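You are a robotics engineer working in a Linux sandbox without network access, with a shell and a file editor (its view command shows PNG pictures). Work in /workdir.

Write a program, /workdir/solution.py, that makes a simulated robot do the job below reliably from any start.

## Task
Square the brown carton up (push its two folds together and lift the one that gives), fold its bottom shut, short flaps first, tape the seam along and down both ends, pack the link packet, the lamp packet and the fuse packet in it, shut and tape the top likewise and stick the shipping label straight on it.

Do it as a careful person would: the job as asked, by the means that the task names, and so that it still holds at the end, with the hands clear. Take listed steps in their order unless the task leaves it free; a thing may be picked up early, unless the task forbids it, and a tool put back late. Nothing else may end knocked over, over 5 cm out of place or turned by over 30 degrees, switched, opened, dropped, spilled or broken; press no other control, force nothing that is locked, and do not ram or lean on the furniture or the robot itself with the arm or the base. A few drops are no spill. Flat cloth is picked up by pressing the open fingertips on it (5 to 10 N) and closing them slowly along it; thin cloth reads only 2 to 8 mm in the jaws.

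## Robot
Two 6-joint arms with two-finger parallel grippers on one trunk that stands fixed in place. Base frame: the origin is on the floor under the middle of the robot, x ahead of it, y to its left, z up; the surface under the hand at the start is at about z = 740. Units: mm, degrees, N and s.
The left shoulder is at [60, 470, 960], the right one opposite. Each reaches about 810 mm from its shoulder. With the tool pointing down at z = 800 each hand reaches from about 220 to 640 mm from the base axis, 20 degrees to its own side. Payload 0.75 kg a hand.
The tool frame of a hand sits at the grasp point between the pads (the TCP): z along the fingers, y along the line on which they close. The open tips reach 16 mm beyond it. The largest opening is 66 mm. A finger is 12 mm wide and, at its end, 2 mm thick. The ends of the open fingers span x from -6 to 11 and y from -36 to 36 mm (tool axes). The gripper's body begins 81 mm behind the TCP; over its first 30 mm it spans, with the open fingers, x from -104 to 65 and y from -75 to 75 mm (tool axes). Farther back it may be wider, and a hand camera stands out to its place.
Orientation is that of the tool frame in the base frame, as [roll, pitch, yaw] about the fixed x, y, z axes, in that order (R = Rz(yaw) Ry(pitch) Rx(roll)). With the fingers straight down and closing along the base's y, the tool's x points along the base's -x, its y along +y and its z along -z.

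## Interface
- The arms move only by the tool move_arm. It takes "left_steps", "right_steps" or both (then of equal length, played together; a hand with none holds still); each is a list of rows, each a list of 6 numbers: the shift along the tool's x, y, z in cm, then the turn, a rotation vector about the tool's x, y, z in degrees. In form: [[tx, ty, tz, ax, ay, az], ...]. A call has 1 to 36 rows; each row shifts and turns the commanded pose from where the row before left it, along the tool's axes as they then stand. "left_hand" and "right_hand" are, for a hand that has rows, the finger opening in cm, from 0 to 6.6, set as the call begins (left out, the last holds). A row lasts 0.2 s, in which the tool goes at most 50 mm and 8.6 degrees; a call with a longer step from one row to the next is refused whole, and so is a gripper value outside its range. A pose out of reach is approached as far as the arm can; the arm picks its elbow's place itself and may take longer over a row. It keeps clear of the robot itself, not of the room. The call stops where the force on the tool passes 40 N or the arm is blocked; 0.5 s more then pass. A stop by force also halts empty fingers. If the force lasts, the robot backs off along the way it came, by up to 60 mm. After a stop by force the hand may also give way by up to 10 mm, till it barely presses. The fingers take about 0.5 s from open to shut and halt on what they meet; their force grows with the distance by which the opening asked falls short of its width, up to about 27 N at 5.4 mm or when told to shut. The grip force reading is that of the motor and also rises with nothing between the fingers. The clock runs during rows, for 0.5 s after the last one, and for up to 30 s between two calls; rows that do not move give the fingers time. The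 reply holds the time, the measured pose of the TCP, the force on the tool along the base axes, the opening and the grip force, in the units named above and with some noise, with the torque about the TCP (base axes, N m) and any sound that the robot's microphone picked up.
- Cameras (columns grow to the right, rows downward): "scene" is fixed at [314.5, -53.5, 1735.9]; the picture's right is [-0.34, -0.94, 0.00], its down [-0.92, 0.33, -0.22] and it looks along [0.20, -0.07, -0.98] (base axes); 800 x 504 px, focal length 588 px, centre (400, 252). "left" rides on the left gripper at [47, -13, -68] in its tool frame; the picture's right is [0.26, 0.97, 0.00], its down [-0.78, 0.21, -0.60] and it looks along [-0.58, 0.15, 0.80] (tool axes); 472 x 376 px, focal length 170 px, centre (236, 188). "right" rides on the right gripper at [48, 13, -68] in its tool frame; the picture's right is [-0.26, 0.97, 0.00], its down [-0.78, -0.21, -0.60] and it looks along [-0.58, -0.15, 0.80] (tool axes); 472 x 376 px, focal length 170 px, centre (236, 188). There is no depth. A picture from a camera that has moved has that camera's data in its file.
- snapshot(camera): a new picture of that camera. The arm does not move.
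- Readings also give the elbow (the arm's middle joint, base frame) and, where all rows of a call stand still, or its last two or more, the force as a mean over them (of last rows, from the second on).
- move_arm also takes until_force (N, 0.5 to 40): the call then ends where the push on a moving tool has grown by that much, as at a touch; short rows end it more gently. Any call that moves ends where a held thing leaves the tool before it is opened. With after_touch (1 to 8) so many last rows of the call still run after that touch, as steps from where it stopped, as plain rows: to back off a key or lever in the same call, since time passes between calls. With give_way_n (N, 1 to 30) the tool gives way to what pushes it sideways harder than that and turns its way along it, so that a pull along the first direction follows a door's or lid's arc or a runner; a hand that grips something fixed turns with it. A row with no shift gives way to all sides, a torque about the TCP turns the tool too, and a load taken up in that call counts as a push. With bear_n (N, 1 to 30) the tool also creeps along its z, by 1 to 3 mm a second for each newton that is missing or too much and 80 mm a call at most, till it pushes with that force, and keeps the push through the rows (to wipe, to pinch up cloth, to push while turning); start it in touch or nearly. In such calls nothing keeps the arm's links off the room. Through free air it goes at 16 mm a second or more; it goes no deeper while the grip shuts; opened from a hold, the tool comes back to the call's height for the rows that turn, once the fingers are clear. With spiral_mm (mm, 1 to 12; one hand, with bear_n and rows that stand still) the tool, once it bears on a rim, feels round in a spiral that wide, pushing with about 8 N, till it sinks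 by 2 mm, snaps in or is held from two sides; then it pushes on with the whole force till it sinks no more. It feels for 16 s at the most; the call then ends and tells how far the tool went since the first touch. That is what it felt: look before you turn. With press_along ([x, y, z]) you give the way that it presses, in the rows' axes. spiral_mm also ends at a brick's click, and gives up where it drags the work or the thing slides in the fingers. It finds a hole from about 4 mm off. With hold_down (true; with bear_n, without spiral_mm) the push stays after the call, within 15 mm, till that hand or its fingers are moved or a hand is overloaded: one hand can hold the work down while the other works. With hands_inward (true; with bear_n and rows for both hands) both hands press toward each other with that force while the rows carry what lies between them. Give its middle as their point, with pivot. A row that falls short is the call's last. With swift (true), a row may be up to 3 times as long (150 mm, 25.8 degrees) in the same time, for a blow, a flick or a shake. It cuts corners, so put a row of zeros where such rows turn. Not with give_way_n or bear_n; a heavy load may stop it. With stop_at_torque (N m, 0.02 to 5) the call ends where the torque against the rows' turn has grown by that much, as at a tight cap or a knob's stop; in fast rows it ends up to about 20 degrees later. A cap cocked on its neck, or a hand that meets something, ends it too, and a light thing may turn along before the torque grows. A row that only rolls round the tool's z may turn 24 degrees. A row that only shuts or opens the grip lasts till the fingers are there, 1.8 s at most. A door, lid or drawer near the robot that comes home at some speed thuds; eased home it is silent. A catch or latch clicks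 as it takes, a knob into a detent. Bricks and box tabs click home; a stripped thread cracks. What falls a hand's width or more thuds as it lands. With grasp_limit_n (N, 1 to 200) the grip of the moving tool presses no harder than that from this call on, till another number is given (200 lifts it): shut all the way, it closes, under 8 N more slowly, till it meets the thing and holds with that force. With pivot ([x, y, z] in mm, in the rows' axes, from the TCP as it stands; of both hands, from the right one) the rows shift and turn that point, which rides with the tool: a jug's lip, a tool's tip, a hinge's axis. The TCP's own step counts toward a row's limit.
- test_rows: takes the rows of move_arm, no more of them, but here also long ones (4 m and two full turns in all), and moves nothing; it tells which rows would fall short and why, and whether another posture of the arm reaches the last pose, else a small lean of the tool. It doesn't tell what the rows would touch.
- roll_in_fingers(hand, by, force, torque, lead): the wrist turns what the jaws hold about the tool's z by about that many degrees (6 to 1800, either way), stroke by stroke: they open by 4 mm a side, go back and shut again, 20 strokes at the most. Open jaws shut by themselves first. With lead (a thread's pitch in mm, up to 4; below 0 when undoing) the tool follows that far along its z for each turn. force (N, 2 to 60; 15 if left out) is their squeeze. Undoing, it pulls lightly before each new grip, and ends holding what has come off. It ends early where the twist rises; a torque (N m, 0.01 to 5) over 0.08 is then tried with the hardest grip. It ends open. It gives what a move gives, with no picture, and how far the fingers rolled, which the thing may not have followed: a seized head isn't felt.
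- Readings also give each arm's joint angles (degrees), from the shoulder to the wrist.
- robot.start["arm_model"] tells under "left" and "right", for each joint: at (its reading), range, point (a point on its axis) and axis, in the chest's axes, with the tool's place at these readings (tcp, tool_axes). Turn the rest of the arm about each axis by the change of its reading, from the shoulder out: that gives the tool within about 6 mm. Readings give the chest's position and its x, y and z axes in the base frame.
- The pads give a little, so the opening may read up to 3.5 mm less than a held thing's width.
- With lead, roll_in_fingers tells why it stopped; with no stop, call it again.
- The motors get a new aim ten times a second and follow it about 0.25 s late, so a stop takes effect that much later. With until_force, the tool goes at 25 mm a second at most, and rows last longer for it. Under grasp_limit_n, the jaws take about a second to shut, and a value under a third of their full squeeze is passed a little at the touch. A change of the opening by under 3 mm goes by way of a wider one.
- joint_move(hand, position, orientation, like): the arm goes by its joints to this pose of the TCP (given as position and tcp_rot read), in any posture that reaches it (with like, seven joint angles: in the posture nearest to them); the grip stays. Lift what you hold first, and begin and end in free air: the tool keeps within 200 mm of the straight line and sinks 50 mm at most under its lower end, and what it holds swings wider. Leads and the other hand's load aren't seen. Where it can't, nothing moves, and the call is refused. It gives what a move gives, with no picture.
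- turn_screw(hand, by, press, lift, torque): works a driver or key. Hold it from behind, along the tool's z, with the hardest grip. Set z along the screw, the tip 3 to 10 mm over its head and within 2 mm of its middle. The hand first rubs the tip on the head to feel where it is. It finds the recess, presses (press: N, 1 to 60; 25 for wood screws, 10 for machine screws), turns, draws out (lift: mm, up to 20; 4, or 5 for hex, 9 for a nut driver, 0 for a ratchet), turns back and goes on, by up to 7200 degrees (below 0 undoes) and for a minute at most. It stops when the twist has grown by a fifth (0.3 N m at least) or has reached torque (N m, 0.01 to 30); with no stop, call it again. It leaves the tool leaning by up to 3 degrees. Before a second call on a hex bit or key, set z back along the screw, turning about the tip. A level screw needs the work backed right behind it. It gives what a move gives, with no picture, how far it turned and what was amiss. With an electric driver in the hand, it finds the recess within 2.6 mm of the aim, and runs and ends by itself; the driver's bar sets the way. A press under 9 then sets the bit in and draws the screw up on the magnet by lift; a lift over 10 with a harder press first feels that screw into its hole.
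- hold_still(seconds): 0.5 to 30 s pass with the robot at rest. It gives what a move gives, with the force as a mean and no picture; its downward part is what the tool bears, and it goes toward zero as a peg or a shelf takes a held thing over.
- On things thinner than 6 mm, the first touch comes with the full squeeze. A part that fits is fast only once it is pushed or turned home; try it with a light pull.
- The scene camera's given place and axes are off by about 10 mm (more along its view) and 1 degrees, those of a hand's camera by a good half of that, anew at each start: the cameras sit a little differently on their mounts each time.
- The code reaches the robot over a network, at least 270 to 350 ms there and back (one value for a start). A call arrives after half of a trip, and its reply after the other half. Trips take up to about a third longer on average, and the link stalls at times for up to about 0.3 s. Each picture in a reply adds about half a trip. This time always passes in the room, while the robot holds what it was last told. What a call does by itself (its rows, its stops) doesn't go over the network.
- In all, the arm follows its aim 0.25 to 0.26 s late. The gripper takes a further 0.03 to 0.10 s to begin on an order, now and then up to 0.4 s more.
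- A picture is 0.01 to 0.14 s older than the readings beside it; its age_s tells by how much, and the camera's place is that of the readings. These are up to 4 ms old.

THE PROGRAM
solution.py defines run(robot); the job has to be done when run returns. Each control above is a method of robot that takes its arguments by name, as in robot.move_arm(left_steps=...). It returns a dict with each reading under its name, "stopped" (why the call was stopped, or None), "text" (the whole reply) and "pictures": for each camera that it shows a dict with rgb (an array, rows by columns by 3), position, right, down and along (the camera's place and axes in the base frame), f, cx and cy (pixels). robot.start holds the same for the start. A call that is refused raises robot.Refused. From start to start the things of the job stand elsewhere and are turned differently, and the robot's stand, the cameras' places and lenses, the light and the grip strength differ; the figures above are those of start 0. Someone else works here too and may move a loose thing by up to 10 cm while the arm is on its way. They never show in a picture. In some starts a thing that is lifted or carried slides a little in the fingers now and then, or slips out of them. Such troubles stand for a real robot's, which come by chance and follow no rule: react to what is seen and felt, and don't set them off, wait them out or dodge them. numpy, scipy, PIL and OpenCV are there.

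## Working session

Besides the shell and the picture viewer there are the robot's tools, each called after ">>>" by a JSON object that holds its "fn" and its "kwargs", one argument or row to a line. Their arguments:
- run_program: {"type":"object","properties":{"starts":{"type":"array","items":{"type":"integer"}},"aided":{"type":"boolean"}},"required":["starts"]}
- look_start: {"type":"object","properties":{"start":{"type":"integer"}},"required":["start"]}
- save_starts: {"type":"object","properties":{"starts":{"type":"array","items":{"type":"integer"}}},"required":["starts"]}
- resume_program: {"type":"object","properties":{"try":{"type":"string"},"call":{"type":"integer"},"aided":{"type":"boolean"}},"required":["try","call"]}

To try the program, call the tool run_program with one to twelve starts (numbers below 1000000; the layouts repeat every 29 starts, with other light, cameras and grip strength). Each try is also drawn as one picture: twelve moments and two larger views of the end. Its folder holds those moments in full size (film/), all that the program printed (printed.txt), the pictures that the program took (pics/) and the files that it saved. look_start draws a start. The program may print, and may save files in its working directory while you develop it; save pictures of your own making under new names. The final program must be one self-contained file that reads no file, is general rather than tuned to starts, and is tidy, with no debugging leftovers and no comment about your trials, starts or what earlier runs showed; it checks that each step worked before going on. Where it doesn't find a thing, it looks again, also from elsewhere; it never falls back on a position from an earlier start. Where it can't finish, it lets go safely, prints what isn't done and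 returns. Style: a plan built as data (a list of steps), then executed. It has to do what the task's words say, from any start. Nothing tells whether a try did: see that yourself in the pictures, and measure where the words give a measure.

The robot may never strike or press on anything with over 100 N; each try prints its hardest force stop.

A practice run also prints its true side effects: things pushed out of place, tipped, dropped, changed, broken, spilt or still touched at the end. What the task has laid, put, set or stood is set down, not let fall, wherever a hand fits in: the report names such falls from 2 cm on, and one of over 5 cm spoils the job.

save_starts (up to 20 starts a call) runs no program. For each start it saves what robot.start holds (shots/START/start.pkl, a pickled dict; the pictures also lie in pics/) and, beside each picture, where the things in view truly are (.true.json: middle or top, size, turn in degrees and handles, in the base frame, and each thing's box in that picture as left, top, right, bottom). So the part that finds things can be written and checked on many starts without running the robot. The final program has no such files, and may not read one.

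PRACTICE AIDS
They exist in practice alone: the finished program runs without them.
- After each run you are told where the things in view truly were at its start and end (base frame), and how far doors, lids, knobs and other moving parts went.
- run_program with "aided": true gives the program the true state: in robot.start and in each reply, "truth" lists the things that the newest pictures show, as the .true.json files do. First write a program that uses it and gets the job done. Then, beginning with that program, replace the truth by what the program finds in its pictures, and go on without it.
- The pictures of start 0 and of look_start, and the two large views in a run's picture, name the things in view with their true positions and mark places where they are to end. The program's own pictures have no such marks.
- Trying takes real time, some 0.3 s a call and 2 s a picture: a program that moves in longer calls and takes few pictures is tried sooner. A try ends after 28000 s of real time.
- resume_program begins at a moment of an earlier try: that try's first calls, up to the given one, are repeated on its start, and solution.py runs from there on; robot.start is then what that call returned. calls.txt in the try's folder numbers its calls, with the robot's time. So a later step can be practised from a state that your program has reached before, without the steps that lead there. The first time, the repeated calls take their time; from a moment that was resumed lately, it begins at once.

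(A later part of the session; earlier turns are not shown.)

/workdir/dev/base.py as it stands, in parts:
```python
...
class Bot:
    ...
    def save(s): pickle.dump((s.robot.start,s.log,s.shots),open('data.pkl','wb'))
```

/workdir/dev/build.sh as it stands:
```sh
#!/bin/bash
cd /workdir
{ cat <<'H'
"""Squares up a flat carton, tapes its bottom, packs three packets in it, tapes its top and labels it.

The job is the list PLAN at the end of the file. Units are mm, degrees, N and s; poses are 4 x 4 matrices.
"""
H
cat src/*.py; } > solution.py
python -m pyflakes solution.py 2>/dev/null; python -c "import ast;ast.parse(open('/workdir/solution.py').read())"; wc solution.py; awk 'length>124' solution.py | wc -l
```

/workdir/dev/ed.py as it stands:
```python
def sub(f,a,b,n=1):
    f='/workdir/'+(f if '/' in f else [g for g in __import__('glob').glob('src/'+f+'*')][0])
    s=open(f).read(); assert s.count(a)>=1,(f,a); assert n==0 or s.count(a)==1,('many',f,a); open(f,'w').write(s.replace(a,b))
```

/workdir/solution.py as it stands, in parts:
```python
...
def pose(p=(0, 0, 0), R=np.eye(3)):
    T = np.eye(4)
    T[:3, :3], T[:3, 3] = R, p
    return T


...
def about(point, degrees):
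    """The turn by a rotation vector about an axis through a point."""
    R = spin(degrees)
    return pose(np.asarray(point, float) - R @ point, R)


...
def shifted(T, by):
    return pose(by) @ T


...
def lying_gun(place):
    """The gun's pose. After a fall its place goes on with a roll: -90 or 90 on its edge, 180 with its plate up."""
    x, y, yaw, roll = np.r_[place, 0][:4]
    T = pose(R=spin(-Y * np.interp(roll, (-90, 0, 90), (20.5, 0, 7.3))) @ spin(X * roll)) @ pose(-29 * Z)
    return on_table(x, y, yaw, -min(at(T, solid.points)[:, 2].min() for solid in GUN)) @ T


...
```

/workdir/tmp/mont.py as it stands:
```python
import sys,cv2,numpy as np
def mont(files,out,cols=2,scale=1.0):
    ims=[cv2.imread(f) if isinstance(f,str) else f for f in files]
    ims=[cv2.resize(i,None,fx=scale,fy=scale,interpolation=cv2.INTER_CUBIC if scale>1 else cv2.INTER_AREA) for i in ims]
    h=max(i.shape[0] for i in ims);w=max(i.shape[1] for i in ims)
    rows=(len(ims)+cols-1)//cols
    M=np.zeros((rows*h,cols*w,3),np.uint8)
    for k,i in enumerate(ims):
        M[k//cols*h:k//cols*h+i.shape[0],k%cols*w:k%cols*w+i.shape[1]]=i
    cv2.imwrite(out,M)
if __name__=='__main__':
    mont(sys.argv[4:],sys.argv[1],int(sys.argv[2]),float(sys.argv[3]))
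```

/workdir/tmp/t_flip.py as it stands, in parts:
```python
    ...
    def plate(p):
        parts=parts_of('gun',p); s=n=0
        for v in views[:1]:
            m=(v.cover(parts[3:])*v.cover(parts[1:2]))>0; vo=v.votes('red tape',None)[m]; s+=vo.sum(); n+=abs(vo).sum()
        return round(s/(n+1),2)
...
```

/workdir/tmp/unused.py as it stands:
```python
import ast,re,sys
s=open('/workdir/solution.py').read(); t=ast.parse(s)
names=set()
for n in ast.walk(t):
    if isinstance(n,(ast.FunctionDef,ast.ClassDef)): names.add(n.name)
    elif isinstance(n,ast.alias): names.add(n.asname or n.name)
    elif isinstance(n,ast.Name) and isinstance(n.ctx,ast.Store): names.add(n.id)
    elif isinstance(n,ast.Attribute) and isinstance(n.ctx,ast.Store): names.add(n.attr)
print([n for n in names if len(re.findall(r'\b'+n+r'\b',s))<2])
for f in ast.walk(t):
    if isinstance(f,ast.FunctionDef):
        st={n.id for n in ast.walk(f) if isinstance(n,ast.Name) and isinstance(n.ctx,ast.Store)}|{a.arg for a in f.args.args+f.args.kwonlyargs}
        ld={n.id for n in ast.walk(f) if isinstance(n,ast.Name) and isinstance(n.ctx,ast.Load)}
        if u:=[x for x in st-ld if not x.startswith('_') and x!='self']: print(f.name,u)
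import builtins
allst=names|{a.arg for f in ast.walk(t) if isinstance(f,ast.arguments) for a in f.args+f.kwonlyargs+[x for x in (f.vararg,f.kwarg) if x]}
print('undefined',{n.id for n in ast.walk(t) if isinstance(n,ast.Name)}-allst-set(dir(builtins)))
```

View /workdir/tmp/s247.png

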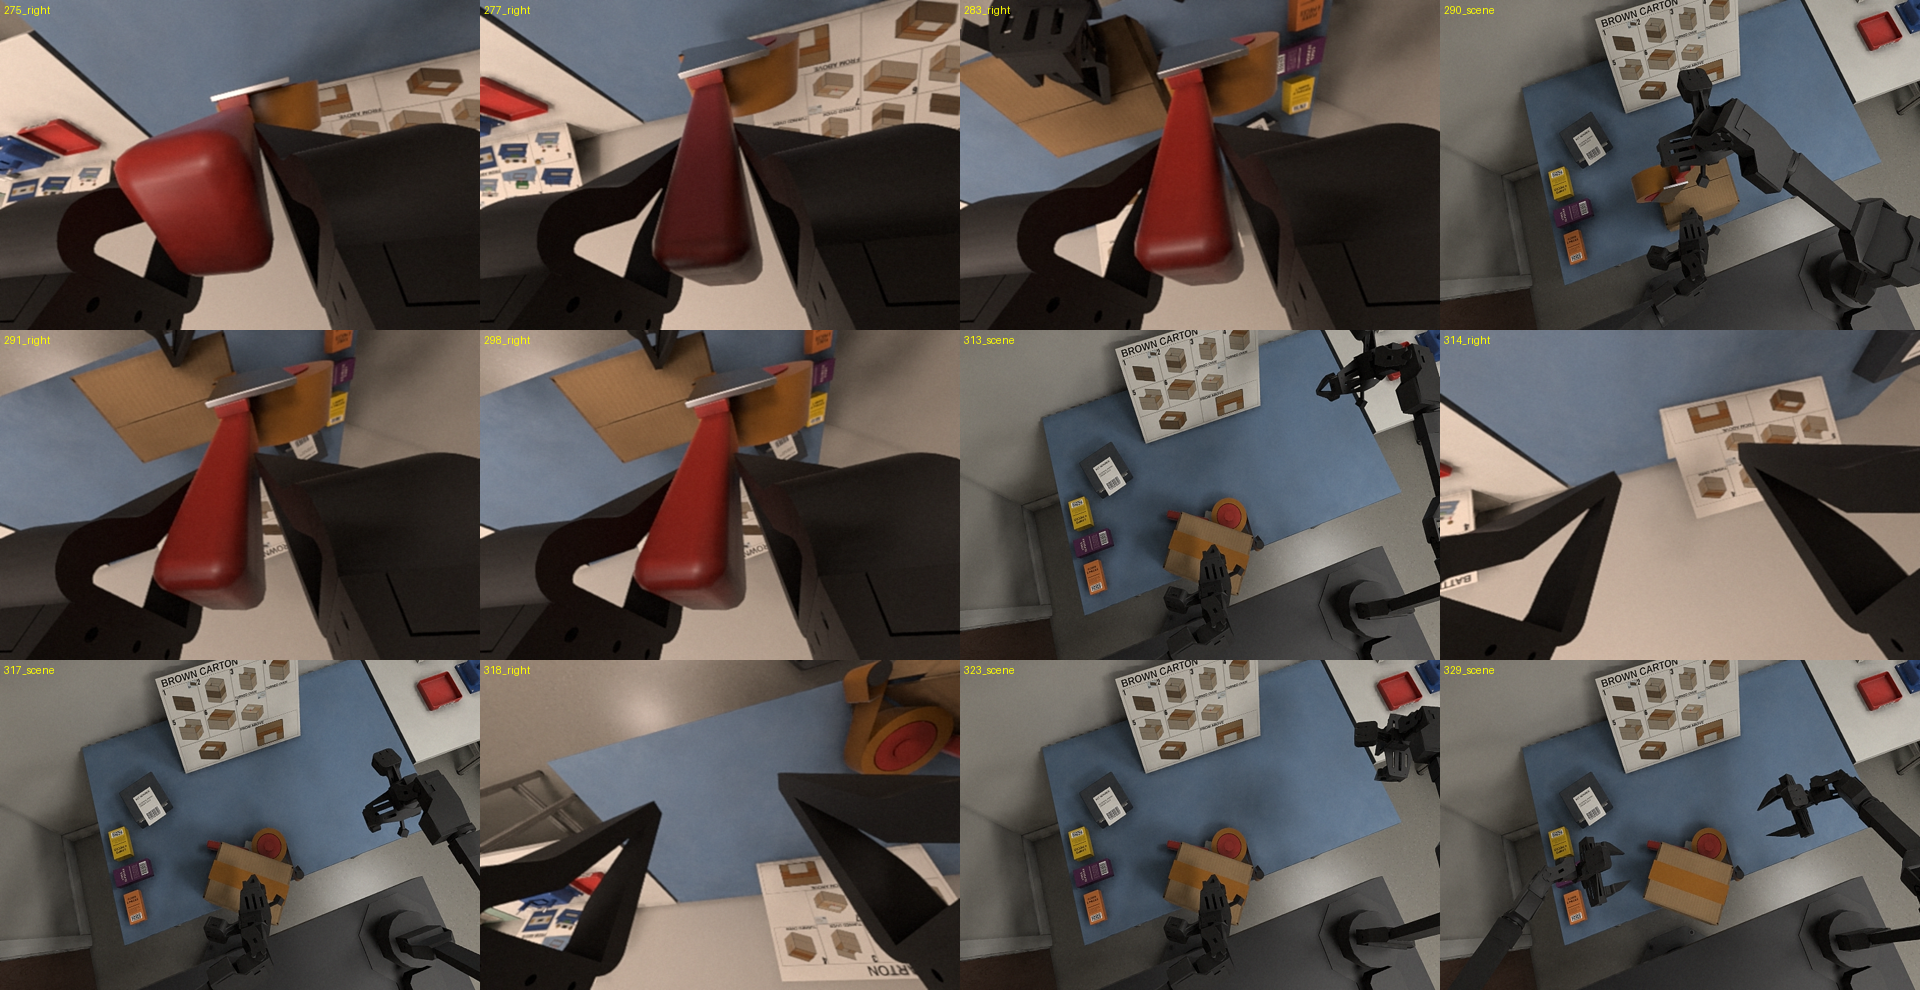

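View /workdir/tmp/s251.png

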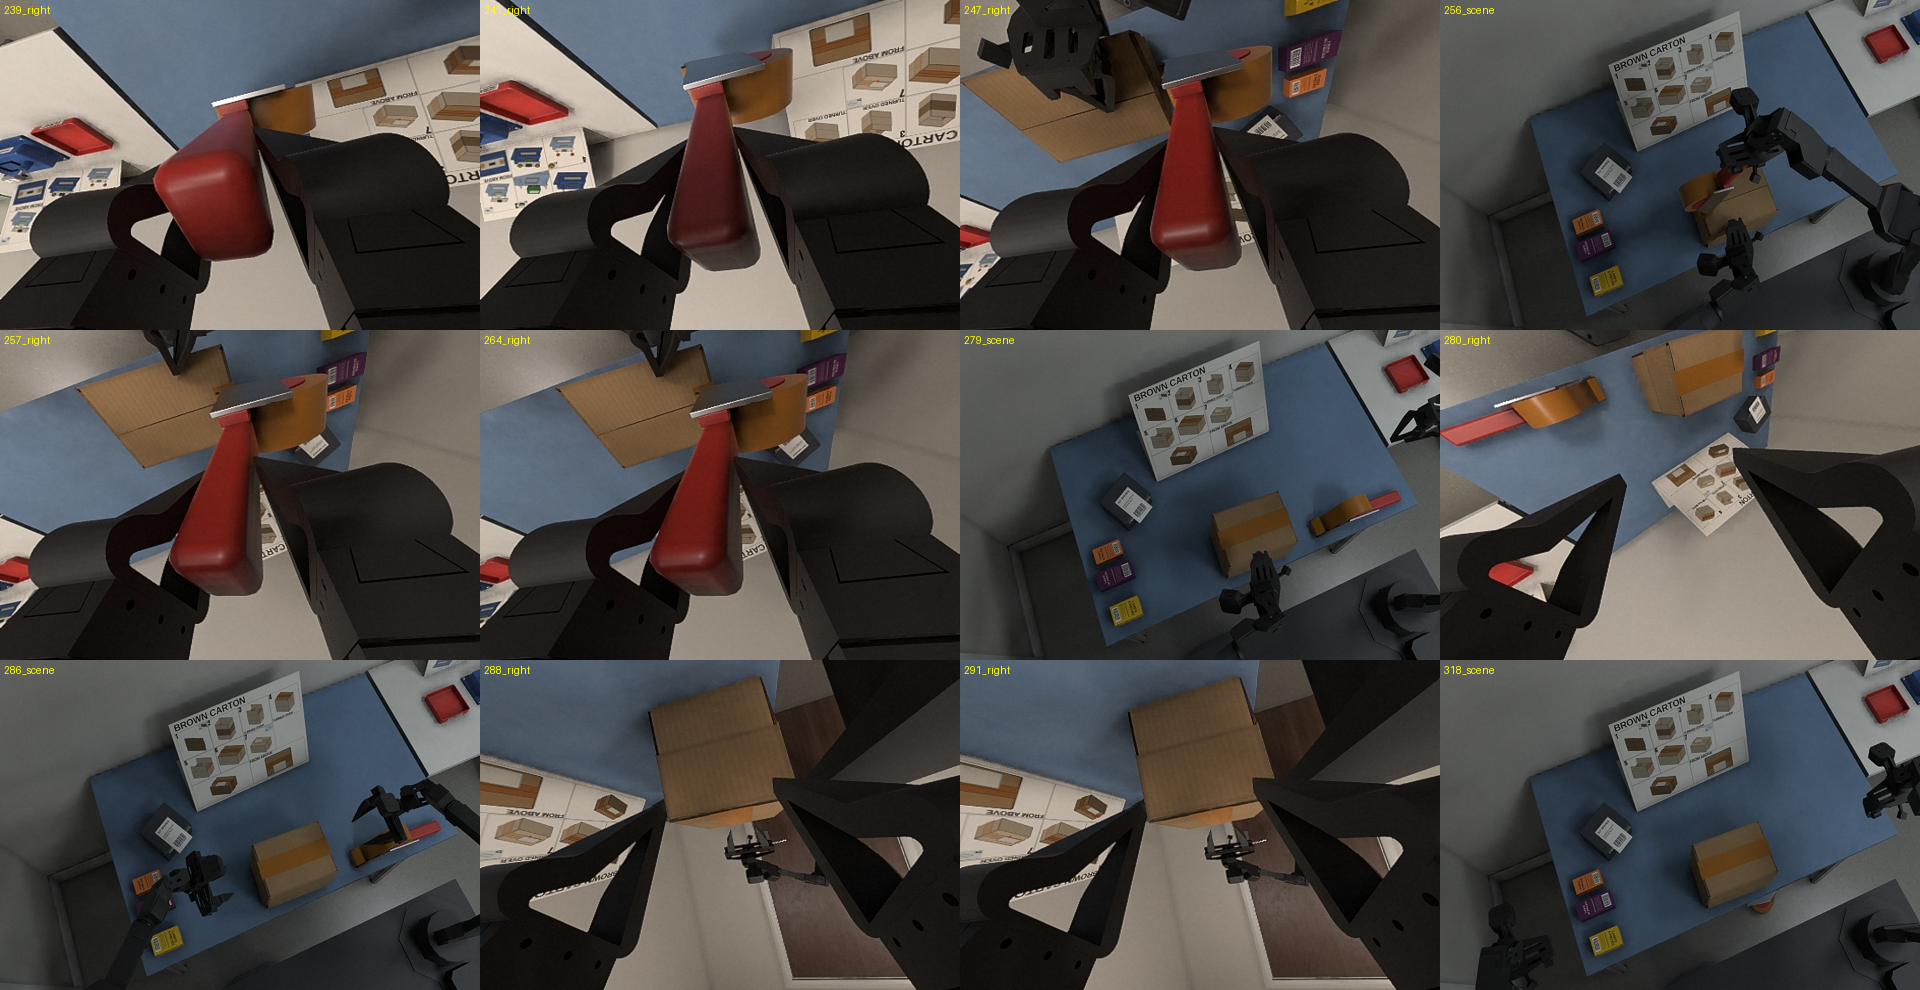

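```bash
cd /workdir; cp solution.py tmp/solution_072.py; python - <<'E'
import sys
sys.path.insert(0,'dev')
from ed import sub
sub('j','''        """If the gun has come to stand on its edge, take it by the handle and lean it over onto its plate."""
        def leaning(yaw, most):
            T = lying_gun(self.places["gun"])
''','''        """If the gun has come to stand on its edge, slide it back from the table's rim and lean it onto its plate."""
        def leaning(yaw, most):
            T, slide = lying_gun(self.places["gun"]), X * np.clip(self.gun_home[0] - self.places["gun"][0], 1, 120)
''')
sub('j','''            arc = [about(foot, axis * angle) @ tool for angle in np.linspace(0, most, 6)]
            return [shifted(tool, 90 * Z), *arc, arc[-1] @ pose(-70 * Z)]
''','''            arc = [shifted(about(foot, axis * angle) @ tool, slide) for angle in np.linspace(0, most, 6)]
            return [shifted(tool, 90 * Z), tool, *arc, arc[-1] @ pose(-70 * Z)]
''')
E
dev/build.sh; python tmp/unused.py; diff solution.py tmp/solution_072.py; awk 'length>122{print FILENAME":"FNR": "$0}' solution.py; grep -n "def shifted" -A4 solution.py; grep -n "def lying_gun" -A10 solution.py; grep -n "def room_on" -A22 solution.py; grep -n "gun_home" solution.py; sed -n 1,60p dev/dry.py
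```

```text
  2481  15100 123514 solution.py
0
[]
undefined {'error'}
2061c2061
<         """If the gun has come to stand on its edge, slide it back from the table's rim and lean it onto its plate."""
---
>         """If the gun has come to stand on its edge, take it by the handle and lean it over onto its plate."""
2063c2063
<             T, slide = lying_gun(self.places["gun"]), X * np.clip(self.gun_home[0] - self.places["gun"][0], 1, 120)
---
>             T = lying_gun(self.places["gun"])
2066,2067c2066,2067
<             arc = [shifted(about(foot, axis * angle) @ tool, slide) for angle in np.linspace(0, most, 6)]
<             return [shifted(tool, 90 * Z), tool, *arc, arc[-1] @ pose(-70 * Z)]
---
>             arc = [about(foot, axis * angle) @ tool for angle in np.linspace(0, most, 6)]
>             return [shifted(tool, 90 * Z), *arc, arc[-1] @ pose(-70 * Z)]
solution.py:1881:             name: [self.bear(spin(-Y * side * a) @ X, -side * np.interp(a, (0, 20, 50, 90), (0, 9, 9, 6))) for a in angles]
62:def shifted(T, by):
63-    return pose(by) @ T
64-
65-
66-def heading(v):
953:def lying_gun(place):
954-    """The gun's pose. After a fall its place goes on with a roll: -90 or 90 on its edge, 180 with its plate up."""
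955-    x, y, yaw, roll = np.r_[place, 0][:4]
956-    T = pose(R=spin(-Y * np.interp(roll, (-90, 0, 90), (20.5, 0, 7.3))) @ spin(X * roll)) @ pose(-29 * Z)
957-    return on_table(x, y, yaw, -min(at(T, solid.points)[:, 2].min() for solid in GUN)) @ T
958-
959-
960-def parts_of(name, place):
961-    if name in PACKETS:
962-        return [(PACKET_SOLIDS[name], resting(name, place))]
963-    return placed(GUN, lying_gun(place)) if name == "gun" else placed([LABEL, FEEDER], on_table(*place, FEEDER_TOP))
367:    def room_on(self, way, others):
368-        """How far the arm keeps from the others at the poses of a way; minus infinity if it cannot go it."""
369-        q = self.entry(way)
370-        return -np.inf if q is None else min(clearance(self.parts(self.solve(tool, q)), others) for tool in way)
371-
372-    def sag(self, q):
373-        frames, torque = self.frames(q), np.zeros(6)
374-        for link, mass, centre in LINK_LOADS:
375-            point = at(frames[link], centre)
376-            for j, F in enumerate(frames[:link + 1]):
377-                lever, axis = point - F[:3, 3], F[:3, :3] @ self.axes[j]
378-                torque[j] += 0.00981 * mass * (lever[0] * axis[1] - lever[1] * axis[0])
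379-        return SAG * torque
380-
381-    def traits(self):
382-        """What keeps each joint from its command: friction, weight and a bias. habits are their gains."""
383-        return np.column_stack([self.lean, self.sag(self.goal), np.ones(6)])
384-
385-    def learn(self):
386-        """Refit the habits to where a move through free air has ended."""
387-        traits = self.traits()
388-        spread = np.einsum("jik,jk->ji", self.doubt, traits)
389-        gain = spread / ((spread * traits).sum(1, keepdims=True) + 0.35 ** 2)
2057:        if self.gun_home is None or before is not None and np.linalg.norm(self.places["gun"][:2] - before[:2]) > 25:
2058:            self.gun_home = self.places["gun"][:3]
2063:            T, slide = lying_gun(self.places["gun"]), X * np.clip(self.gun_home[0] - self.places["gun"][0], 1, 120)
2144:        place, tilt = self.gun_home - 5 * X, 26 + spin_of(self.roller)[1]
2160:        if self.gun_home is None:
2164:            if np.max(np.divide(gap(lying_gun(self.places["gun"]), lying_gun(self.gun_home)), (38, 24))) < 1:
2414:        self.gun_home = None
"""python dev/dry.py LAYOUTS... : run the plan on an ideal kinematic robot with ideal eyes"""
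import sys,os
sys.path.insert(0,'/workdir/dev')
import lib
from lib import *
lib.DRY=True
def layout(k):
    f=f'/workdir/ck/layout{k}.pkl'
    if not os.path.exists(f):
        s0=pickle.load(open(f'/workdir/shots/{k}/start.pkl','rb')); T={}
        for g in glob.glob(f'/workdir/shots/{k}/pics/*.true.json'): T.update({t['name'].replace('brown carton ',''):t for t in json.load(open(g))['things']})
        P=lambda n,a=0:np.r_[T[n]['centre'][:2],T[n]['yaw']+a]
        pl={n:P(n+' packet') for n in PACKETS}; pl['label']=P('shipping label',90); V=[View('scene',s0['pictures']['scene'])]
        pl['gun']=P('red tape gun') if 'red tape gun' in T else {1:np.r_[480,-470,10.],6:np.r_[464,-506,10.]}.get(k,find_gun(V)[1])
        c=true_state(T,flat_state(find_flat(V))); tb=search(V,"table",0,[oblong((0,400),(-800,0))],np.arange(-12,13,2),((100,700),(-560,560)),"grey")[0]
        pickle.dump((pl,c[:3],tb),open(f,'wb'))
    return pickle.load(open(f,'rb'))
class Fake:
    Refused=KeyError; truth={}
    def __init__(s,k): s.start=pickle.load(open(f'/workdir/shots/{k}/start.pkl','rb')); s.n=0; s.last={'time_s':0}; s.L=layout(k)
    def __getattr__(s,k):
        def f(**kw):
            s.n+=1; s.last['time_s']+=.9+.2*max([len(v) for n,v in kw.items() if n.endswith('_steps')]+[0])
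            for h in HANDS:
                if h+'_hand' in kw:
                    w=kw[h+'_hand']*10; a=s.b.arms[h]
                    for n,p in s.b.places.items():
                        if w==0 and clearance(placed(fingers(0),a.aimed),parts_of(n,p))<0: w={'gun':21.7,'label':0}.get(n) if n not in PACKETS else abs((inv(resting(n,p))@a.aimed)[:3,1]).round()@PACKETS[n]-1
                    a.opening=w
            return {}
        return f
def take(b,r):
    for a in b.arms.values(): a.q=a.goal.copy()
    if abs(b.right.push[1])>15: b.right.q=b.right.solve(shifted(b.right.now,12*Y),b.right.q)
def survey(b):
    pl,c,tb=b.robot.L; b.places={k:v.copy() for k,v in pl.items()}; b.carton=flat_state(c); b.table=on_table(*tb); b.scene=np.eye(4); b.park(); exec(os.environ.get('ODD',''))
Body.take=take; Bench.find=lambda *a,**k:None; Bench.locate=lambda *a,**k:0.; PLAN[0].actions[0]=(survey,)
Job.seen_outside=lambda b,n:n in b.places; Job.seen_inside=lambda b,n:n not in b.places and not b.taken
_room=Body.room; _swing=Body.swing
def room(b,*a): r=_room(b,*a); b._r.append(r); return r
def swing(b,*a,**k):
    b._r=[]; _swing(b,*a,**k)
    if max(b._r)<0 or len(b._r)>16: print('   route',who(),len(b._r),round(max(b._r)))
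Body.room=room; Body.swing=swing
_set=Job.set_packet
def setp(b,n,h,p): print('  ',n,h[0],round(np.degrees(np.arccos(-b.arms[h].aimed[2,2].clip(-1,1)))),p[:3].round().astype(int).tolist(),end=''); _set(b,n,h,p)
Job.set_packet=setp
if os.path.exists('/workdir/dev/dry_more.py'): exec(open('/workdir/dev/dry_more.py').read())
def go(r,last=None):
    b=r.b=Job(r); t=time.time()
    for i,step in enumerate(PLAN[:last]):
        try:
            for f,*a in step.actions: f(b,*a)
        except Trouble as e:
            import traceback; print(' FAIL',step.what,e,[f'{f.name}:{f.lineno}' for f in traceback.extract_tb(e.__traceback__)][1:4]); return False
    print(' ok',r.n,'calls',round(r.last['time_s']),'s cpu',round(time.time()-t)); report(); return True
if __name__=='__main__':
    for k in sys.argv[2:] or range(19):
        r=Fake(int(k)); print(k,r.L[2][:2].astype(int),end=''); go(r,int(sys.argv[1]))
```

```bash
cd /workdir; ls runs/069_start179; ls runs | tail -75 | tr '\n' ' '; echo; grep -n -i "left the\|leaves\|slip" runs/069_start179/*.txt | head; sed -n 1,80p dev/lib.py | cut -c1-260
```

```text
calls.txt
film
film.png
joints.txt
log.txt
pics
printed.txt
solution.py
states.pkl
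trace.txt
v004_scene.pkl
v005_left.pkl
v006_right.pkl
v008_left.pkl
v010_left.pkl
v012_left.pkl
v014_left.pkl
v016_left.pkl
v018_left.pkl
v021_right.pkl
v023_right.pkl
v025_right.pkl
v027_right.pkl
v029_right.pkl
v031_right.pkl
v033_scene.pkl
v034_left.pkl
v035_right.pkl
v037_scene.pkl
v038_left.pkl
v039_right.pkl
v041_scene.pkl
v042_left.pkl
v052_scene.pkl
v053_left.pkl
v054_right.pkl
v056_scene.pkl
v057_right.pkl
v067_scene.pkl
v068_left.pkl
v069_right.pkl
v071_scene.pkl
v072_left.pkl
v082_scene.pkl
v083_left.pkl
v084_right.pkl
v086_scene.pkl
v087_right.pkl
v097_scene.pkl
v098_left.pkl
v099_right.pkl
v101_scene.pkl
v102_left.pkl
v112_scene.pkl
v113_left.pkl
v114_right.pkl
v115_scene.pkl
v116_left.pkl
v117_right.pkl
v118_scene.pkl
v119_left.pkl
v120_right.pkl
v122_scene.pkl
v130_scene.pkl
v131_left.pkl
v132_right.pkl
v134_scene.pkl
v135_left.pkl
v136_right.pkl
v146_scene.pkl
v147_left.pkl
v148_right.pkl
v150_scene.pkl
v151_left.pkl
v152_right.pkl
v164_scene.pkl
v165_left.pkl
v166_right.pkl
v167_scene.pkl
v168_left.pkl
v169_right.pkl
v175_scene.pkl
v176_left.pkl
v177_right.pkl
v185_scene.pkl
v186_left.pkl
v187_right.pkl
v192_scene.pkl
v193_left.pkl
v211_scene.pkl
v212_left.pkl
v224_scene.pkl
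v225_right.pkl
v229_scene.pkl
v230_right.pkl
v236_right.pkl
v238_right.pkl
v241_right.pkl
v243_right.pkl
v251_scene.pkl
v252_right.pkl
v259_right.pkl
v271_scene.pkl
v272_right.pkl
v275_scene.pkl
v276_right.pkl
v278_scene.pkl
v279_right.pkl
v281_scene.pkl
v282_right.pkl
v287_scene.pkl
v288_left.pkl
v289_right.pkl
v290_scene.pkl
v291_left.pkl
v292_right.pkl
v300_scene.pkl
v301_left.pkl
v302_right.pkl
v312_scene.pkl
v313_left.pkl
v324_scene.pkl
v325_right.pkl
v327_scene.pkl
v328_right.pkl
v330_scene.pkl
v331_right.pkl
v333_scene.pkl
v334_right.pkl
v336_scene.pkl
v337_right.pkl
v352_scene.pkl
v353_left.pkl
v354_right.pkl
v364_scene.pkl
v365_left.pkl
v376_scene.pkl
v377_right.pkl
v379_scene.pkl
v380_right.pkl
v382_scene.pkl
v383_right.pkl
v385_scene.pkl
v386_right.pkl
v388_scene.pkl
v389_right.pkl
v404_scene.pkl
v405_left.pkl
v406_right.pkl
v408_scene.pkl
v409_left.pkl
v410_right.pkl
v417_scene.pkl
v418_left.pkl
v419_right.pkl
v429_scene.pkl
v430_left.pkl
v441_scene.pkl
v442_right.pkl
v444_scene.pkl
v445_right.pkl
v447_scene.pkl
v448_right.pkl
v450_scene.pkl
v451_right.pkl
v453_scene.pkl
v454_right.pkl
v469_scene.pkl
v470_left.pkl
v471_right.pkl
v473_scene.pkl
v474_left.pkl
v475_right.pkl
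v482_scene.pkl
v483_left.pkl
v484_right.pkl
v494_scene.pkl
v495_left.pkl
v507_scene.pkl
v508_right.pkl
v510_scene.pkl
v511_right.pkl
v513_scene.pkl
v514_right.pkl
v516_scene.pkl
v517_right.pkl
v519_scene.pkl
v520_right.pkl
065_start23 065_start38 066_start153 066_start154 066_start155 066_start156 066_start157 066_start164 066_start165 066_start166 066_start167 066_start168 066_start169 066_start170 067_start171 067_start172 067_start173 067_start174 067_start175 067_start176 067_start177 067_start178 067_start179 067_start180 067_start181 067_start185 068_start182 068_start183 068_start184 068_start186 068_start187 068_start188 068_start189 068_start190 068_start191 068_start192 068_start206 068_start208 069_start177 069_start179 069_start192 069_start193 069_start194 069_start195 069_start196 069_start197 069_start198 069_start201 069_start202 069_start206 070_start179 071_start231 071_start232 071_start233 071_start234 071_start235 071_start236 071_start237 071_start238 071_start239 071_start240 071_start241 071_start242 072_start243 072_start244 072_start245 072_start246 072_start247 072_start248 072_start249 072_start250 072_start251 072_start252 072_start253 072_start260 
runs/069_start179/log.txt:51:  [261] stopped in row 24 (right hand): the held thing left the tool; the commanded pose is now the measured one
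import os,glob,pickle,time,sys,json
os.environ.setdefault('OMP_NUM_THREADS','1')
for _f in sorted(glob.glob('/workdir/src/*.py')): exec(compile(open(_f).read(),_f,'exec'))
from scipy.optimize import least_squares
np.set_printoptions(precision=1, suppress=True, linewidth=200)
sys.path.append('/workdir/tmp')
from mont import mont
def wrap(angle, period=360.0):
    return (angle + period / 2) % period - period / 2


def draw(view,parts=(),s=1.0,col=(0,255,0),im=None):
    if im is None: im=cv2.resize(cv2.cvtColor(np.uint8(view.rgb),cv2.COLOR_RGB2BGR),None,fx=s,fy=s,interpolation=cv2.INTER_CUBIC)
    if len(parts):
        for p in view.outline(parts,4)[2]: cv2.circle(im,tuple(np.int32((p+.5)*s*16-8)),12,col,-1,cv2.LINE_AA,4)
    return im
class Proxy:
    def __init__(s,robot,n=0): s._r=robot; s.n=n; s.start=robot.start; s.last=robot.start; s.Refused=robot.Refused; s.truth={}; s.note(robot.start)
    def note(s,r):
        if 'truth' in r: s.truth={t['name'].replace('brown carton ',''):t for t in r['truth']}
        for l in r.get('text','').split('\n'):
            if l and not l.startswith(('left_','right_','time_s','chest','taken')) and 'joints allow' not in l and 'stops so far' not in l: print(f'  [{s.n}]',l[:200])
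    def __getattr__(s,k):
        def f(**kw):
            s.n+=1; r=getattr(s._r,k)(**kw); s.note(r)
            if 'time_s' in r: s.last=r
            return r
        return f
def sig(r): return np.r_[r['time_s'],r['left_joint angles'],r['right_joint angles']]
def check(b,name,wait=True):
    if wait: b.wait(0.5)
    keep(b)
    p=b.robot; d={k:v for k,v in b.__dict__.items() if k!='robot'}
    pickle.dump((sig(p.last),p.n,d),open(f'ck_{name}.pkl','wb')); print(f'CK {name} call {p.n} t {p.last["time_s"]}')
def saved(run,call):
    f=open(f'/workdir/runs/{run}/states.pkl','rb'); best=None
    while True:
        try: n,d=pickle.load(f)
        except EOFError: return best
        if n<=call: best=d
def keep(b):
    with open('states.pkl','ab') as f: pickle.dump((b.robot.n,{k:v for k,v in b.__dict__.items() if k not in('robot','views')}),f)
def begin(robot,run=None,call=None,cls=None):
    sys.stdout=open('log.txt','w',buffering=1)
    cls=cls or globals().get('Job',Bench); p=Proxy(robot)
    if run:
        b=cls.__new__(cls); b.__dict__.update(saved(run,call)); b.robot=p; p.n=call; b.resumed=run
        fresh=cls(Proxy(type('R',(),dict(start=pickle.load(open('/workdir/shots/0/start.pkl','rb')),Refused=None))))
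        for o,n in [(b,fresh)]+[(b.arms[h],fresh.arms[h]) for h in HANDS]:
            for k,v in n.__dict__.items(): o.__dict__.setdefault(k,v)
        return b
    if robot.start['time_s']>0:
        best=None
        for f in sorted(glob.glob('/workdir/runs/*/ck_*.pkl'),key=os.path.getmtime)[::-1][:600]:
            try: s,n,d=pickle.load(open(f,'rb'))
            except Exception: continue
            e=abs(s-sig(robot.start)).sum()
            if best is None or e<best[0]: best=(e,f,n,d)
            if e<.01: break
        b=cls.__new__(cls); b.__dict__.update(best[3]); b.robot=p; p.n=best[2]; b.resumed=best[1].split('ck_')[-1][:-4]; print('resumed',best[1][13:],round(best[0],1))
        return b
    b=cls(p); b.resumed=None; return b
def tr(b):
    T=b.robot.truth; o=''
    for n,t in T.items():
        if 'now' in t: o+=f" {''.join(w[0] for w in n.split()[:2])}={t['now']:.0f}"
        elif n in('brown carton','red tape gun'): o+=f" {n.split()[-1]}={np.array(t['centre'],int)} y{t['yaw']:.0f} t{t['tilt']}"
    return o
def st(b,h):
    a=b.arms[h]; return f"{h[0]}: tip {at(a.now,TIP)} err {at(a.now,TIP)-at(a.aimed,TIP)} dq {a.q-a.goal} F {a.force} w {a.opening}"
FILM=[]
def shot(b,name='scene',centre=(430,-170,800),size=520,parts=(),tag='',px=380):
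    v=b.look(name); im=draw(v,parts)
    if name=='scene':
        c=v.project(np.array(centre,float)); r=size/2*v.f/np.linalg.norm(v.camera[:3,3]-centre); s=px/(2*r)
        im=cv2.warpAffine(im,np.array([[s,0,px/2-s*c[0]],[0,s,px*.4-s*c[1]]]),(px,int(px*.8)),flags=cv2.INTER_CUBIC)
    else: im=cv2.resize(im[::-1,::-1],(px,int(px*.8)),interpolation=cv2.INTER_AREA)
    im=np.uint8(255*(im/255.)**.75); cv2.putText(im,f'{b.robot.n} {tag}',(3,14),0,.45,(0,255,255),1)
    FILM.append(im); mont(FILM,'m.png',4); return v
START=int(os.getcwd().split('start')[-1].split('_')[0]) if 'start' in os.getcwd() else -1
```

```bash
cd /workdir; python - <<'E'
from PIL import Image, ImageDraw
S=[260,243,244,245,246,248,249,250,252,253]
W,H=560,350
im=Image.new('RGB',(W*3,H*4))
for i,s in enumerate(S):
    import glob
    f=sorted(glob.glob(f'runs/072_start{s}/film/*.png'))
    p=Image.open(f'runs/072_start{s}/film.png').convert('RGB').crop((960,400,1280,600))
    g=[x for x in f if Image.open(x).size==(800,504)]
    if i==0: print(f)
    p=Image.open(g[11]).convert('RGB').resize((W,H)) if len(g)>11 else p.resize((W,H))
    ImageDraw.Draw(p).text((4,20),str(s),fill='yellow')
    im.paste(p,((i%3)*W,(i//3)*H))
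im.save('tmp/ends072.png')
E
```

```text
['runs/072_start260/film/00_0s.png', 'runs/072_start260/film/01_212s.png', 'runs/072_start260/film/02_427s.png', 'runs/072_start260/film/03_658s.png', 'runs/072_start260/film/04_721s.png', 'runs/072_start260/film/05_784s.png', 'runs/072_start260/film/06_819s.png', 'runs/072_start260/film/07_923s.png', 'runs/072_start260/film/08_995s.png', 'runs/072_start260/film/09_1065s.png', 'runs/072_start260/film/10_1098s.png', 'runs/072_start260/film/11_1146s.png']
```

View /workdir/tmp/ends072.png

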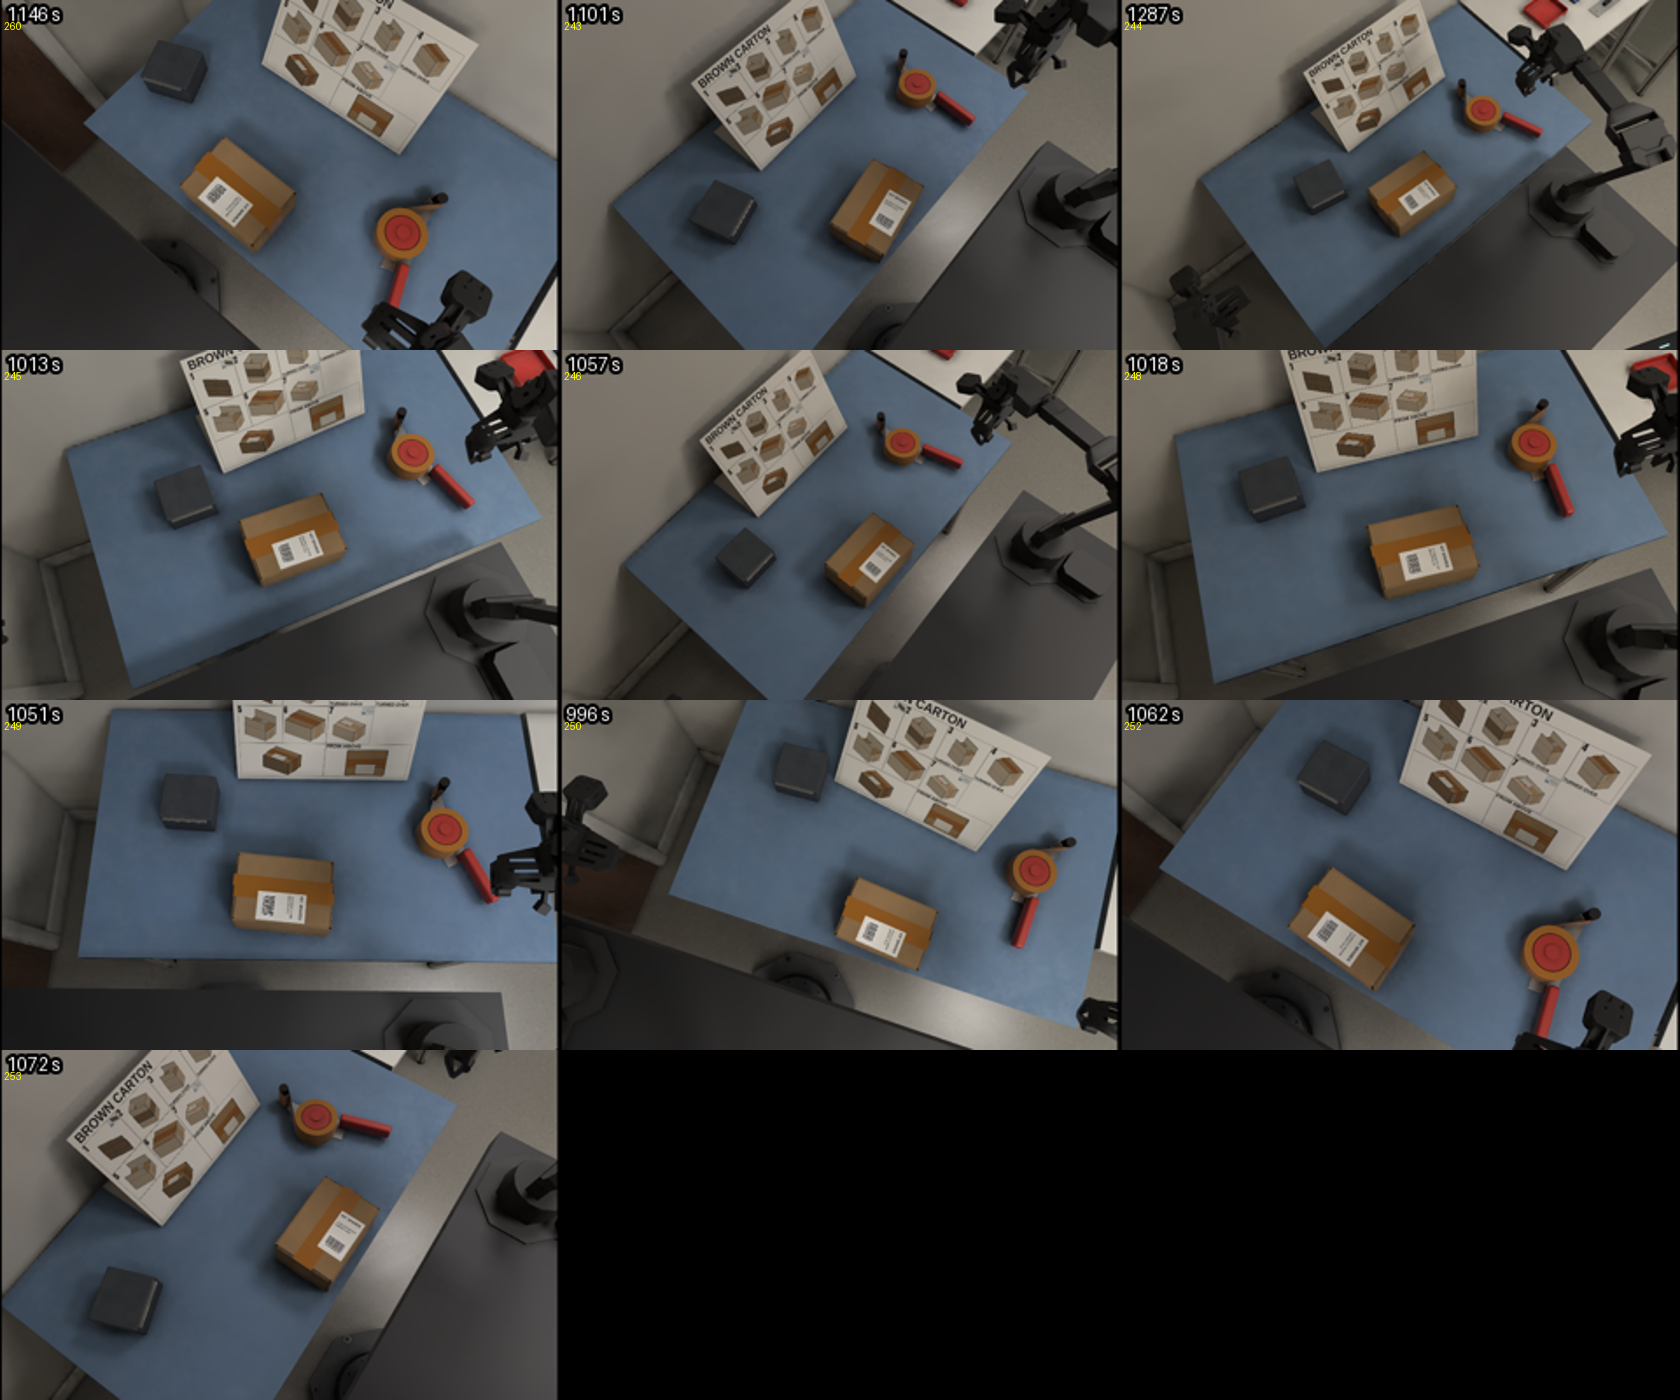

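```bash
cd /workdir; head -c 600 runs/069_start179/trace.txt; echo; grep -n -i "tape_seam\|tape_last\|tape_first" runs/069_start179/trace.txt | head -22 | cut -c1-260; echo; grep -i "tape_seam\|tape_last" runs/069_start193/trace.txt | head -18 | cut -c1-260; echo; grep -H "held thing left" runs/06[4-9]*/log.txt | cut -c1-110; for s in 243 245 246 248 249 250 252 253; do python - <<E
L=[l.split() for l in open('/workdir/runs/072_start$s/calls.txt')]
L=[l for l in L if l[0].isdigit()]
t=[float(l[1]) for l in L]
for i in range(1,len(L)-8):
    if L[i][3]=='snapshot' and 8<t[i+1]-t[i]<8.8 and t[i+2]-t[i+1]>6 and L[i-1][3]!='snapshot': print($s,i,[round(t[j+1]-t[j],1) for j in range(i,i+7)])
E
done
```

```text
[3] follow:337 l [ 326  380 1005] e[ 1 -0  1] F[ 5 -2  2] w66 r [ 325 -560 1006] e[0 0 2] F[ 5 -1  1] w66 
[7] follow:337 l [425 145 908] e[1 1 3] F[-8  4 -0] w66 
[9] follow:337 l [444  64 922] e[-0  0 -4] F[ 7 -5 -2] w66 
[11] follow:337 l [405 -33 885] e[ 0 -0  1] F[-5  8 -0] w66 
[13] follow:337 l [349 197 924] e[ 0 -1  2] F[ 5 -4 -2] w66 
[15] follow:337 l [500 -44 904] e[0 1 2] F[-10   8  -1] w66 
[17] follow:337 l [ 310 -110  912] e[-0  0 -5] F[  5 -12  -0] w66 
[19] follow:337 l [ 326  380 1005] e[ 1 -0  1] F[ 6 -2  0] w66 
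[20] follow:337 r [ 461 -481  958] e[1 0 0] F[-7 -2 -2] w66 
[


runs/064_start116/log.txt:  [502] stopped in row 9 (right hand): the held thing left the tool; the commanded p
runs/064_start123/log.txt:  [392] stopped in row 4 (left hand): the held thing left the tool; the commanded po
runs/064_start123/log.txt:Trying to pack the fuse packet: a move was stopped: stopped in row 4 (left hand): th
runs/064_start38/log.txt:  [42] stopped in row 18 (right hand): the held thing left the tool; the commanded po
runs/064_start38/log.txt:  [117] stopped in row 8 (right hand): the held thing left the tool; the commanded po
runs/066_start153/log.txt:  [210] stopped in row 8 (right hand): the held thing left the tool; the commanded p
runs/066_start153/log.txt:  [418] stopped in row 2 (left hand): the held thing left the tool; the commanded po
runs/066_start153/log.txt:Trying to pack the fuse packet: a move was stopped: stopped in row 2 (left hand): th
runs/067_start172/log.txt:  [47] stopped in row 4 (left hand): the held thing left the tool; the commanded pos
runs/067_start172/log.txt:Trying to lay the packets aside: a move was stopped: stopped in row 4 (left hand): t
runs/067_start181/log.txt:  [63] stopped in row 4 (left hand): the held thing left the tool; the commanded pos
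runs/067_start181/log.txt:Trying to lay the packets aside: a move was stopped: stopped in row 4 (left hand): t
runs/069_start179/log.txt:  [261] stopped in row 24 (right hand): the held thing left the tool; the commanded 
runs/069_start195/log.txt:  [78] stopped in row 4 (left hand): the held thing left the tool; the commanded pos
runs/069_start195/log.txt:Trying to lay the packets aside: a move was stopped: stopped in row 4 (left hand): t
runs/069_start202/log.txt:  [430] stopped in row 1 (left hand): the held thing left the tool; the commanded po
runs/069_start202/log.txt:Trying to pack the fuse packet: a move was stopped: stopped in row 1 (left hand): th
243 245 [8.7, 8.0, 1.8, 1.9, 3.6, 4.0, 2.6]
243 513 [8.2, 8.1, 1.0, 1.8, 4.2, 4.0, 2.8]
245 237 [8.3, 8.0, 1.0, 1.8, 3.9, 4.0, 2.6]
245 485 [8.3, 8.1, 1.1, 1.8, 3.8, 4.1, 2.6]
246 231 [8.4, 8.2, 1.0, 2.0, 4.1, 4.1, 2.7]
246 477 [8.4, 8.2, 1.0, 2.0, 4.1, 4.2, 2.9]
248 230 [8.4, 8.0, 1.1, 1.9, 3.5, 4.1, 2.7]
248 476 [8.4, 8.1, 1.0, 1.9, 3.5, 4.0, 2.8]
249 242 [8.3, 8.1, 1.4, 1.8, 3.5, 4.1, 2.7]
249 499 [8.3, 8.1, 1.2, 1.9, 4.0, 4.0, 2.6]
250 208 [8.7, 8.1, 1.0, 1.9, 4.1, 4.0, 2.7]
250 460 [8.6, 8.1, 1.0, 1.9, 4.0, 4.1, 2.7]
252 247 [8.3, 8.1, 1.1, 1.8, 4.1, 4.1, 2.6]
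252 495 [8.3, 8.1, 1.0, 1.9, 3.7, 4.0, 2.7]
253 243 [8.3, 8.1, 1.1, 1.8, 4.1, 4.1, 2.7]
253 487 [8.4, 8.1, 1.1, 1.8, 3.9, 4.1, 2.7]
```

```bash
cd /workdir; grep -n "    def move" -A62 src/b_arms.py; grep -n "def fold_shorts" -B2 -A32 src/i_flaps.py
```

```text
379:    def move(self, left=None, right=None, push=None, speed=140.0, turn=28.0, rest=0, **options):
380-        """Move along straight lines through tool poses; both hands keep in step.
381-
382-        push gives, for a hand, the force that it is to bear with: one, or one for each pose.
383-        """
384-        ways = {}
385-        for name, way in zip(HANDS, (left, right)):
386-            arm = self.arms[name]
387-            if way is not None or name in (push or {}):
388-                poses = np.reshape(arm.aimed if way is None else way, (-1, 4, 4))
389-                forces = np.reshape((push or {}).get(name, arm.push), (-1, 3))
390-                ways[name] = [(arm.aimed, arm.push)] + [(poses[:k + 1][-1], forces[:k + 1][-1])
391-                                                        for k in range(max(len(poses), len(forces)))]
392-        legs = max(map(len, ways.values()))
393-        ways = {name: way + way[-1:] * (legs - len(way)) for name, way in ways.items()}
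394-        track = {name: [(self.arms[name].goal, None)] for name in ways}
395-        for i in range(1, legs):
396-            spans = [(*gap(way[i - 1][0], way[i][0]), np.linalg.norm(way[i][1] - way[i - 1][1]))
397-                     for way in ways.values()]
398-            rows = max(1, int(np.ceil(np.max(np.divide(spans, (speed, turn, 15))) / 0.2 - 1e-6)))
399-            for name, way in ways.items():
400-                (start, first), (end, last) = way[i - 1:i + 1]
401-                for share in np.arange(1, rows + 1) / rows:
402-                    q = self.arms[name].onward(track[name][-1][0], blend(start, end, share))
403-                    track[name].append((q, first + share * (last - first)))
404-        self.play({name: goals[1:] + goals[-1:] * rest for name, goals in track.items()}, **options)
405-
406-    def play(self, track, carrying=False, **options):
407-        """Send joint goals with their pushes, one for each row.
408-
409-        The move goes on after a row that falls just a little short and, unless it is carrying, after losing hold.
410-        Any other stop also resets the command of a hand that stands still.
411-        """
412-        done, count = 0, len(next(iter(track.values())))
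413-        for _ in range(count + 3):
414-            part, rows, told = range(done, min(count, done + 36)), {}, {}
415-            for name, goals in track.items():
416-                arm, steps = self.arms[name], []
417-                for i in part:
418-                    q, arm.push = goals[i]
419-                    told[name, i] = arm.order(q)
420-                    step, arm.told = inv(arm.told) @ told[name, i], told[name, i]
421-                    steps.append(np.r_[step[:3, 3] / 10, spin_of(step)])
422-                rows[name + "_steps"] = np.array(steps)
423-            longest = max((np.linalg.norm(r.reshape(-1, 2, 3), axis=2) / (4.95, 8.5)).max() for r in rows.values())
424-            extra = {"swift": True} if longest > 1 else {}
425-            stopped = self.take(self.robot.move_arm(**{k: r.tolist() for k, r in rows.items()}, **options, **extra))
426-            done = part.stop
427-            if stopped:
428-                row, short = re.search(r"row (\d+)", stopped), re.search(r"short by ([\d.]+) mm and ([\d.]+)", stopped)
429-                if not short:
430-                    track = {name: track.get(name, [(arm.goal, arm.push)] * count) for name, arm in self.arms.items()}
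431-                slight = short and float(short[1]) + 3 * float(short[2]) < 14
432-                if not slight and (carrying or "left the tool" not in stopped):
433-                    break
434-                done = min(part.start + int(row[1]), done) if row else done
435-                for arm in map(self.arms.get, track):
436-                    arm.told, arm.known = told[arm.name, done - 1] if short else arm.frames(arm.q)[-1], False
437-                done -= not short
438-            if done == count:
439-                return
440-        self.give_up(track, stopped)
441-
68-        self.carton[FLAPS[self.upper_end]][::2] = np.minimum(self.carton[FLAPS[self.upper_end]][::2], SPRUNG)
69-
70:    def fold_shorts(self):
71-        """Fold both short flaps in beyond square, so that they stay nearly shut."""
72-        self.let_flaps_spring()
73-        if self.flap(FAR) > 30:
74-            return
75-        angles = (0, 0, 10, 20, 30, 40, 50, 60, 75, 90, 105, 122)
76-        y = np.interp(self.carton[0], (385, 425), (0, -15))
77-        ways = {name: [self.rim @ on_short(side, a, 33, 20 * (k == 0), y) for k, a in enumerate(angles)]
78-                for name, side in SIDE.items()}
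79-        self.reach(**ways, left_hand=2.8, right_hand=2.8)
80-        self.settle(*HANDS)
81-        self.move(**ways, speed=50, rest=2, push={
82-            name: [self.bear(spin(-Y * side * a) @ X, -side * np.interp(a, (0, 20, 50, 90), (0, 9, 9, 6))) for a in angles]
83-            for name, side in SIDE.items()})
84-        if max(gap(arm.now, arm.aimed)[0] for arm in self.arms.values()) > 18:
85-            raise Trouble("a short flap does not fold")
86-        self.creased.add(self.upper_end)
87-        self.move(**{name: [self.rim @ on_short(side, a, 33, 10 * (a < 60), y) for a in (90, 70, 55)]
88-                     for name, side in SIDE.items()}, push={name: 0 * Z for name in HANDS}, speed=60)
89-        self.carton[FLAPS[self.upper_end]][1::2] = 80
90-
91-    def catch_shorts(self, onward):
92-        """Hold the short flaps down and tip the near long flap over them; the right hand is then to go onward."""
93-        near = self.flap(NEAR)
94-        self.reach(left=self.rim @ [fork(55, near, 10, 55), fork(91, near), fork(89, 34)],
95-                   right=self.rim @ [on_short(1, 55, 45, 10, 25), *onward], left_hand=2.8, right_hand=0)
96-        self.locate("left", flaps=3)
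97-        near = self.flap(NEAR)
98-        self.move(left=self.rim @ fork(55, near, 10, 45), right=self.rim @ on_short(1, 55, 45, 10, 25))
99-        self.settle(*HANDS)
100-        self.left.way_out = self.rim @ [fork(55, near, 10, 55)]
101-        self.move(left=self.rim @ fork(55, near, 10), speed=70)
102-        self.move(left=self.rim @ [fork(a, near) for a in (70, 91)],
```

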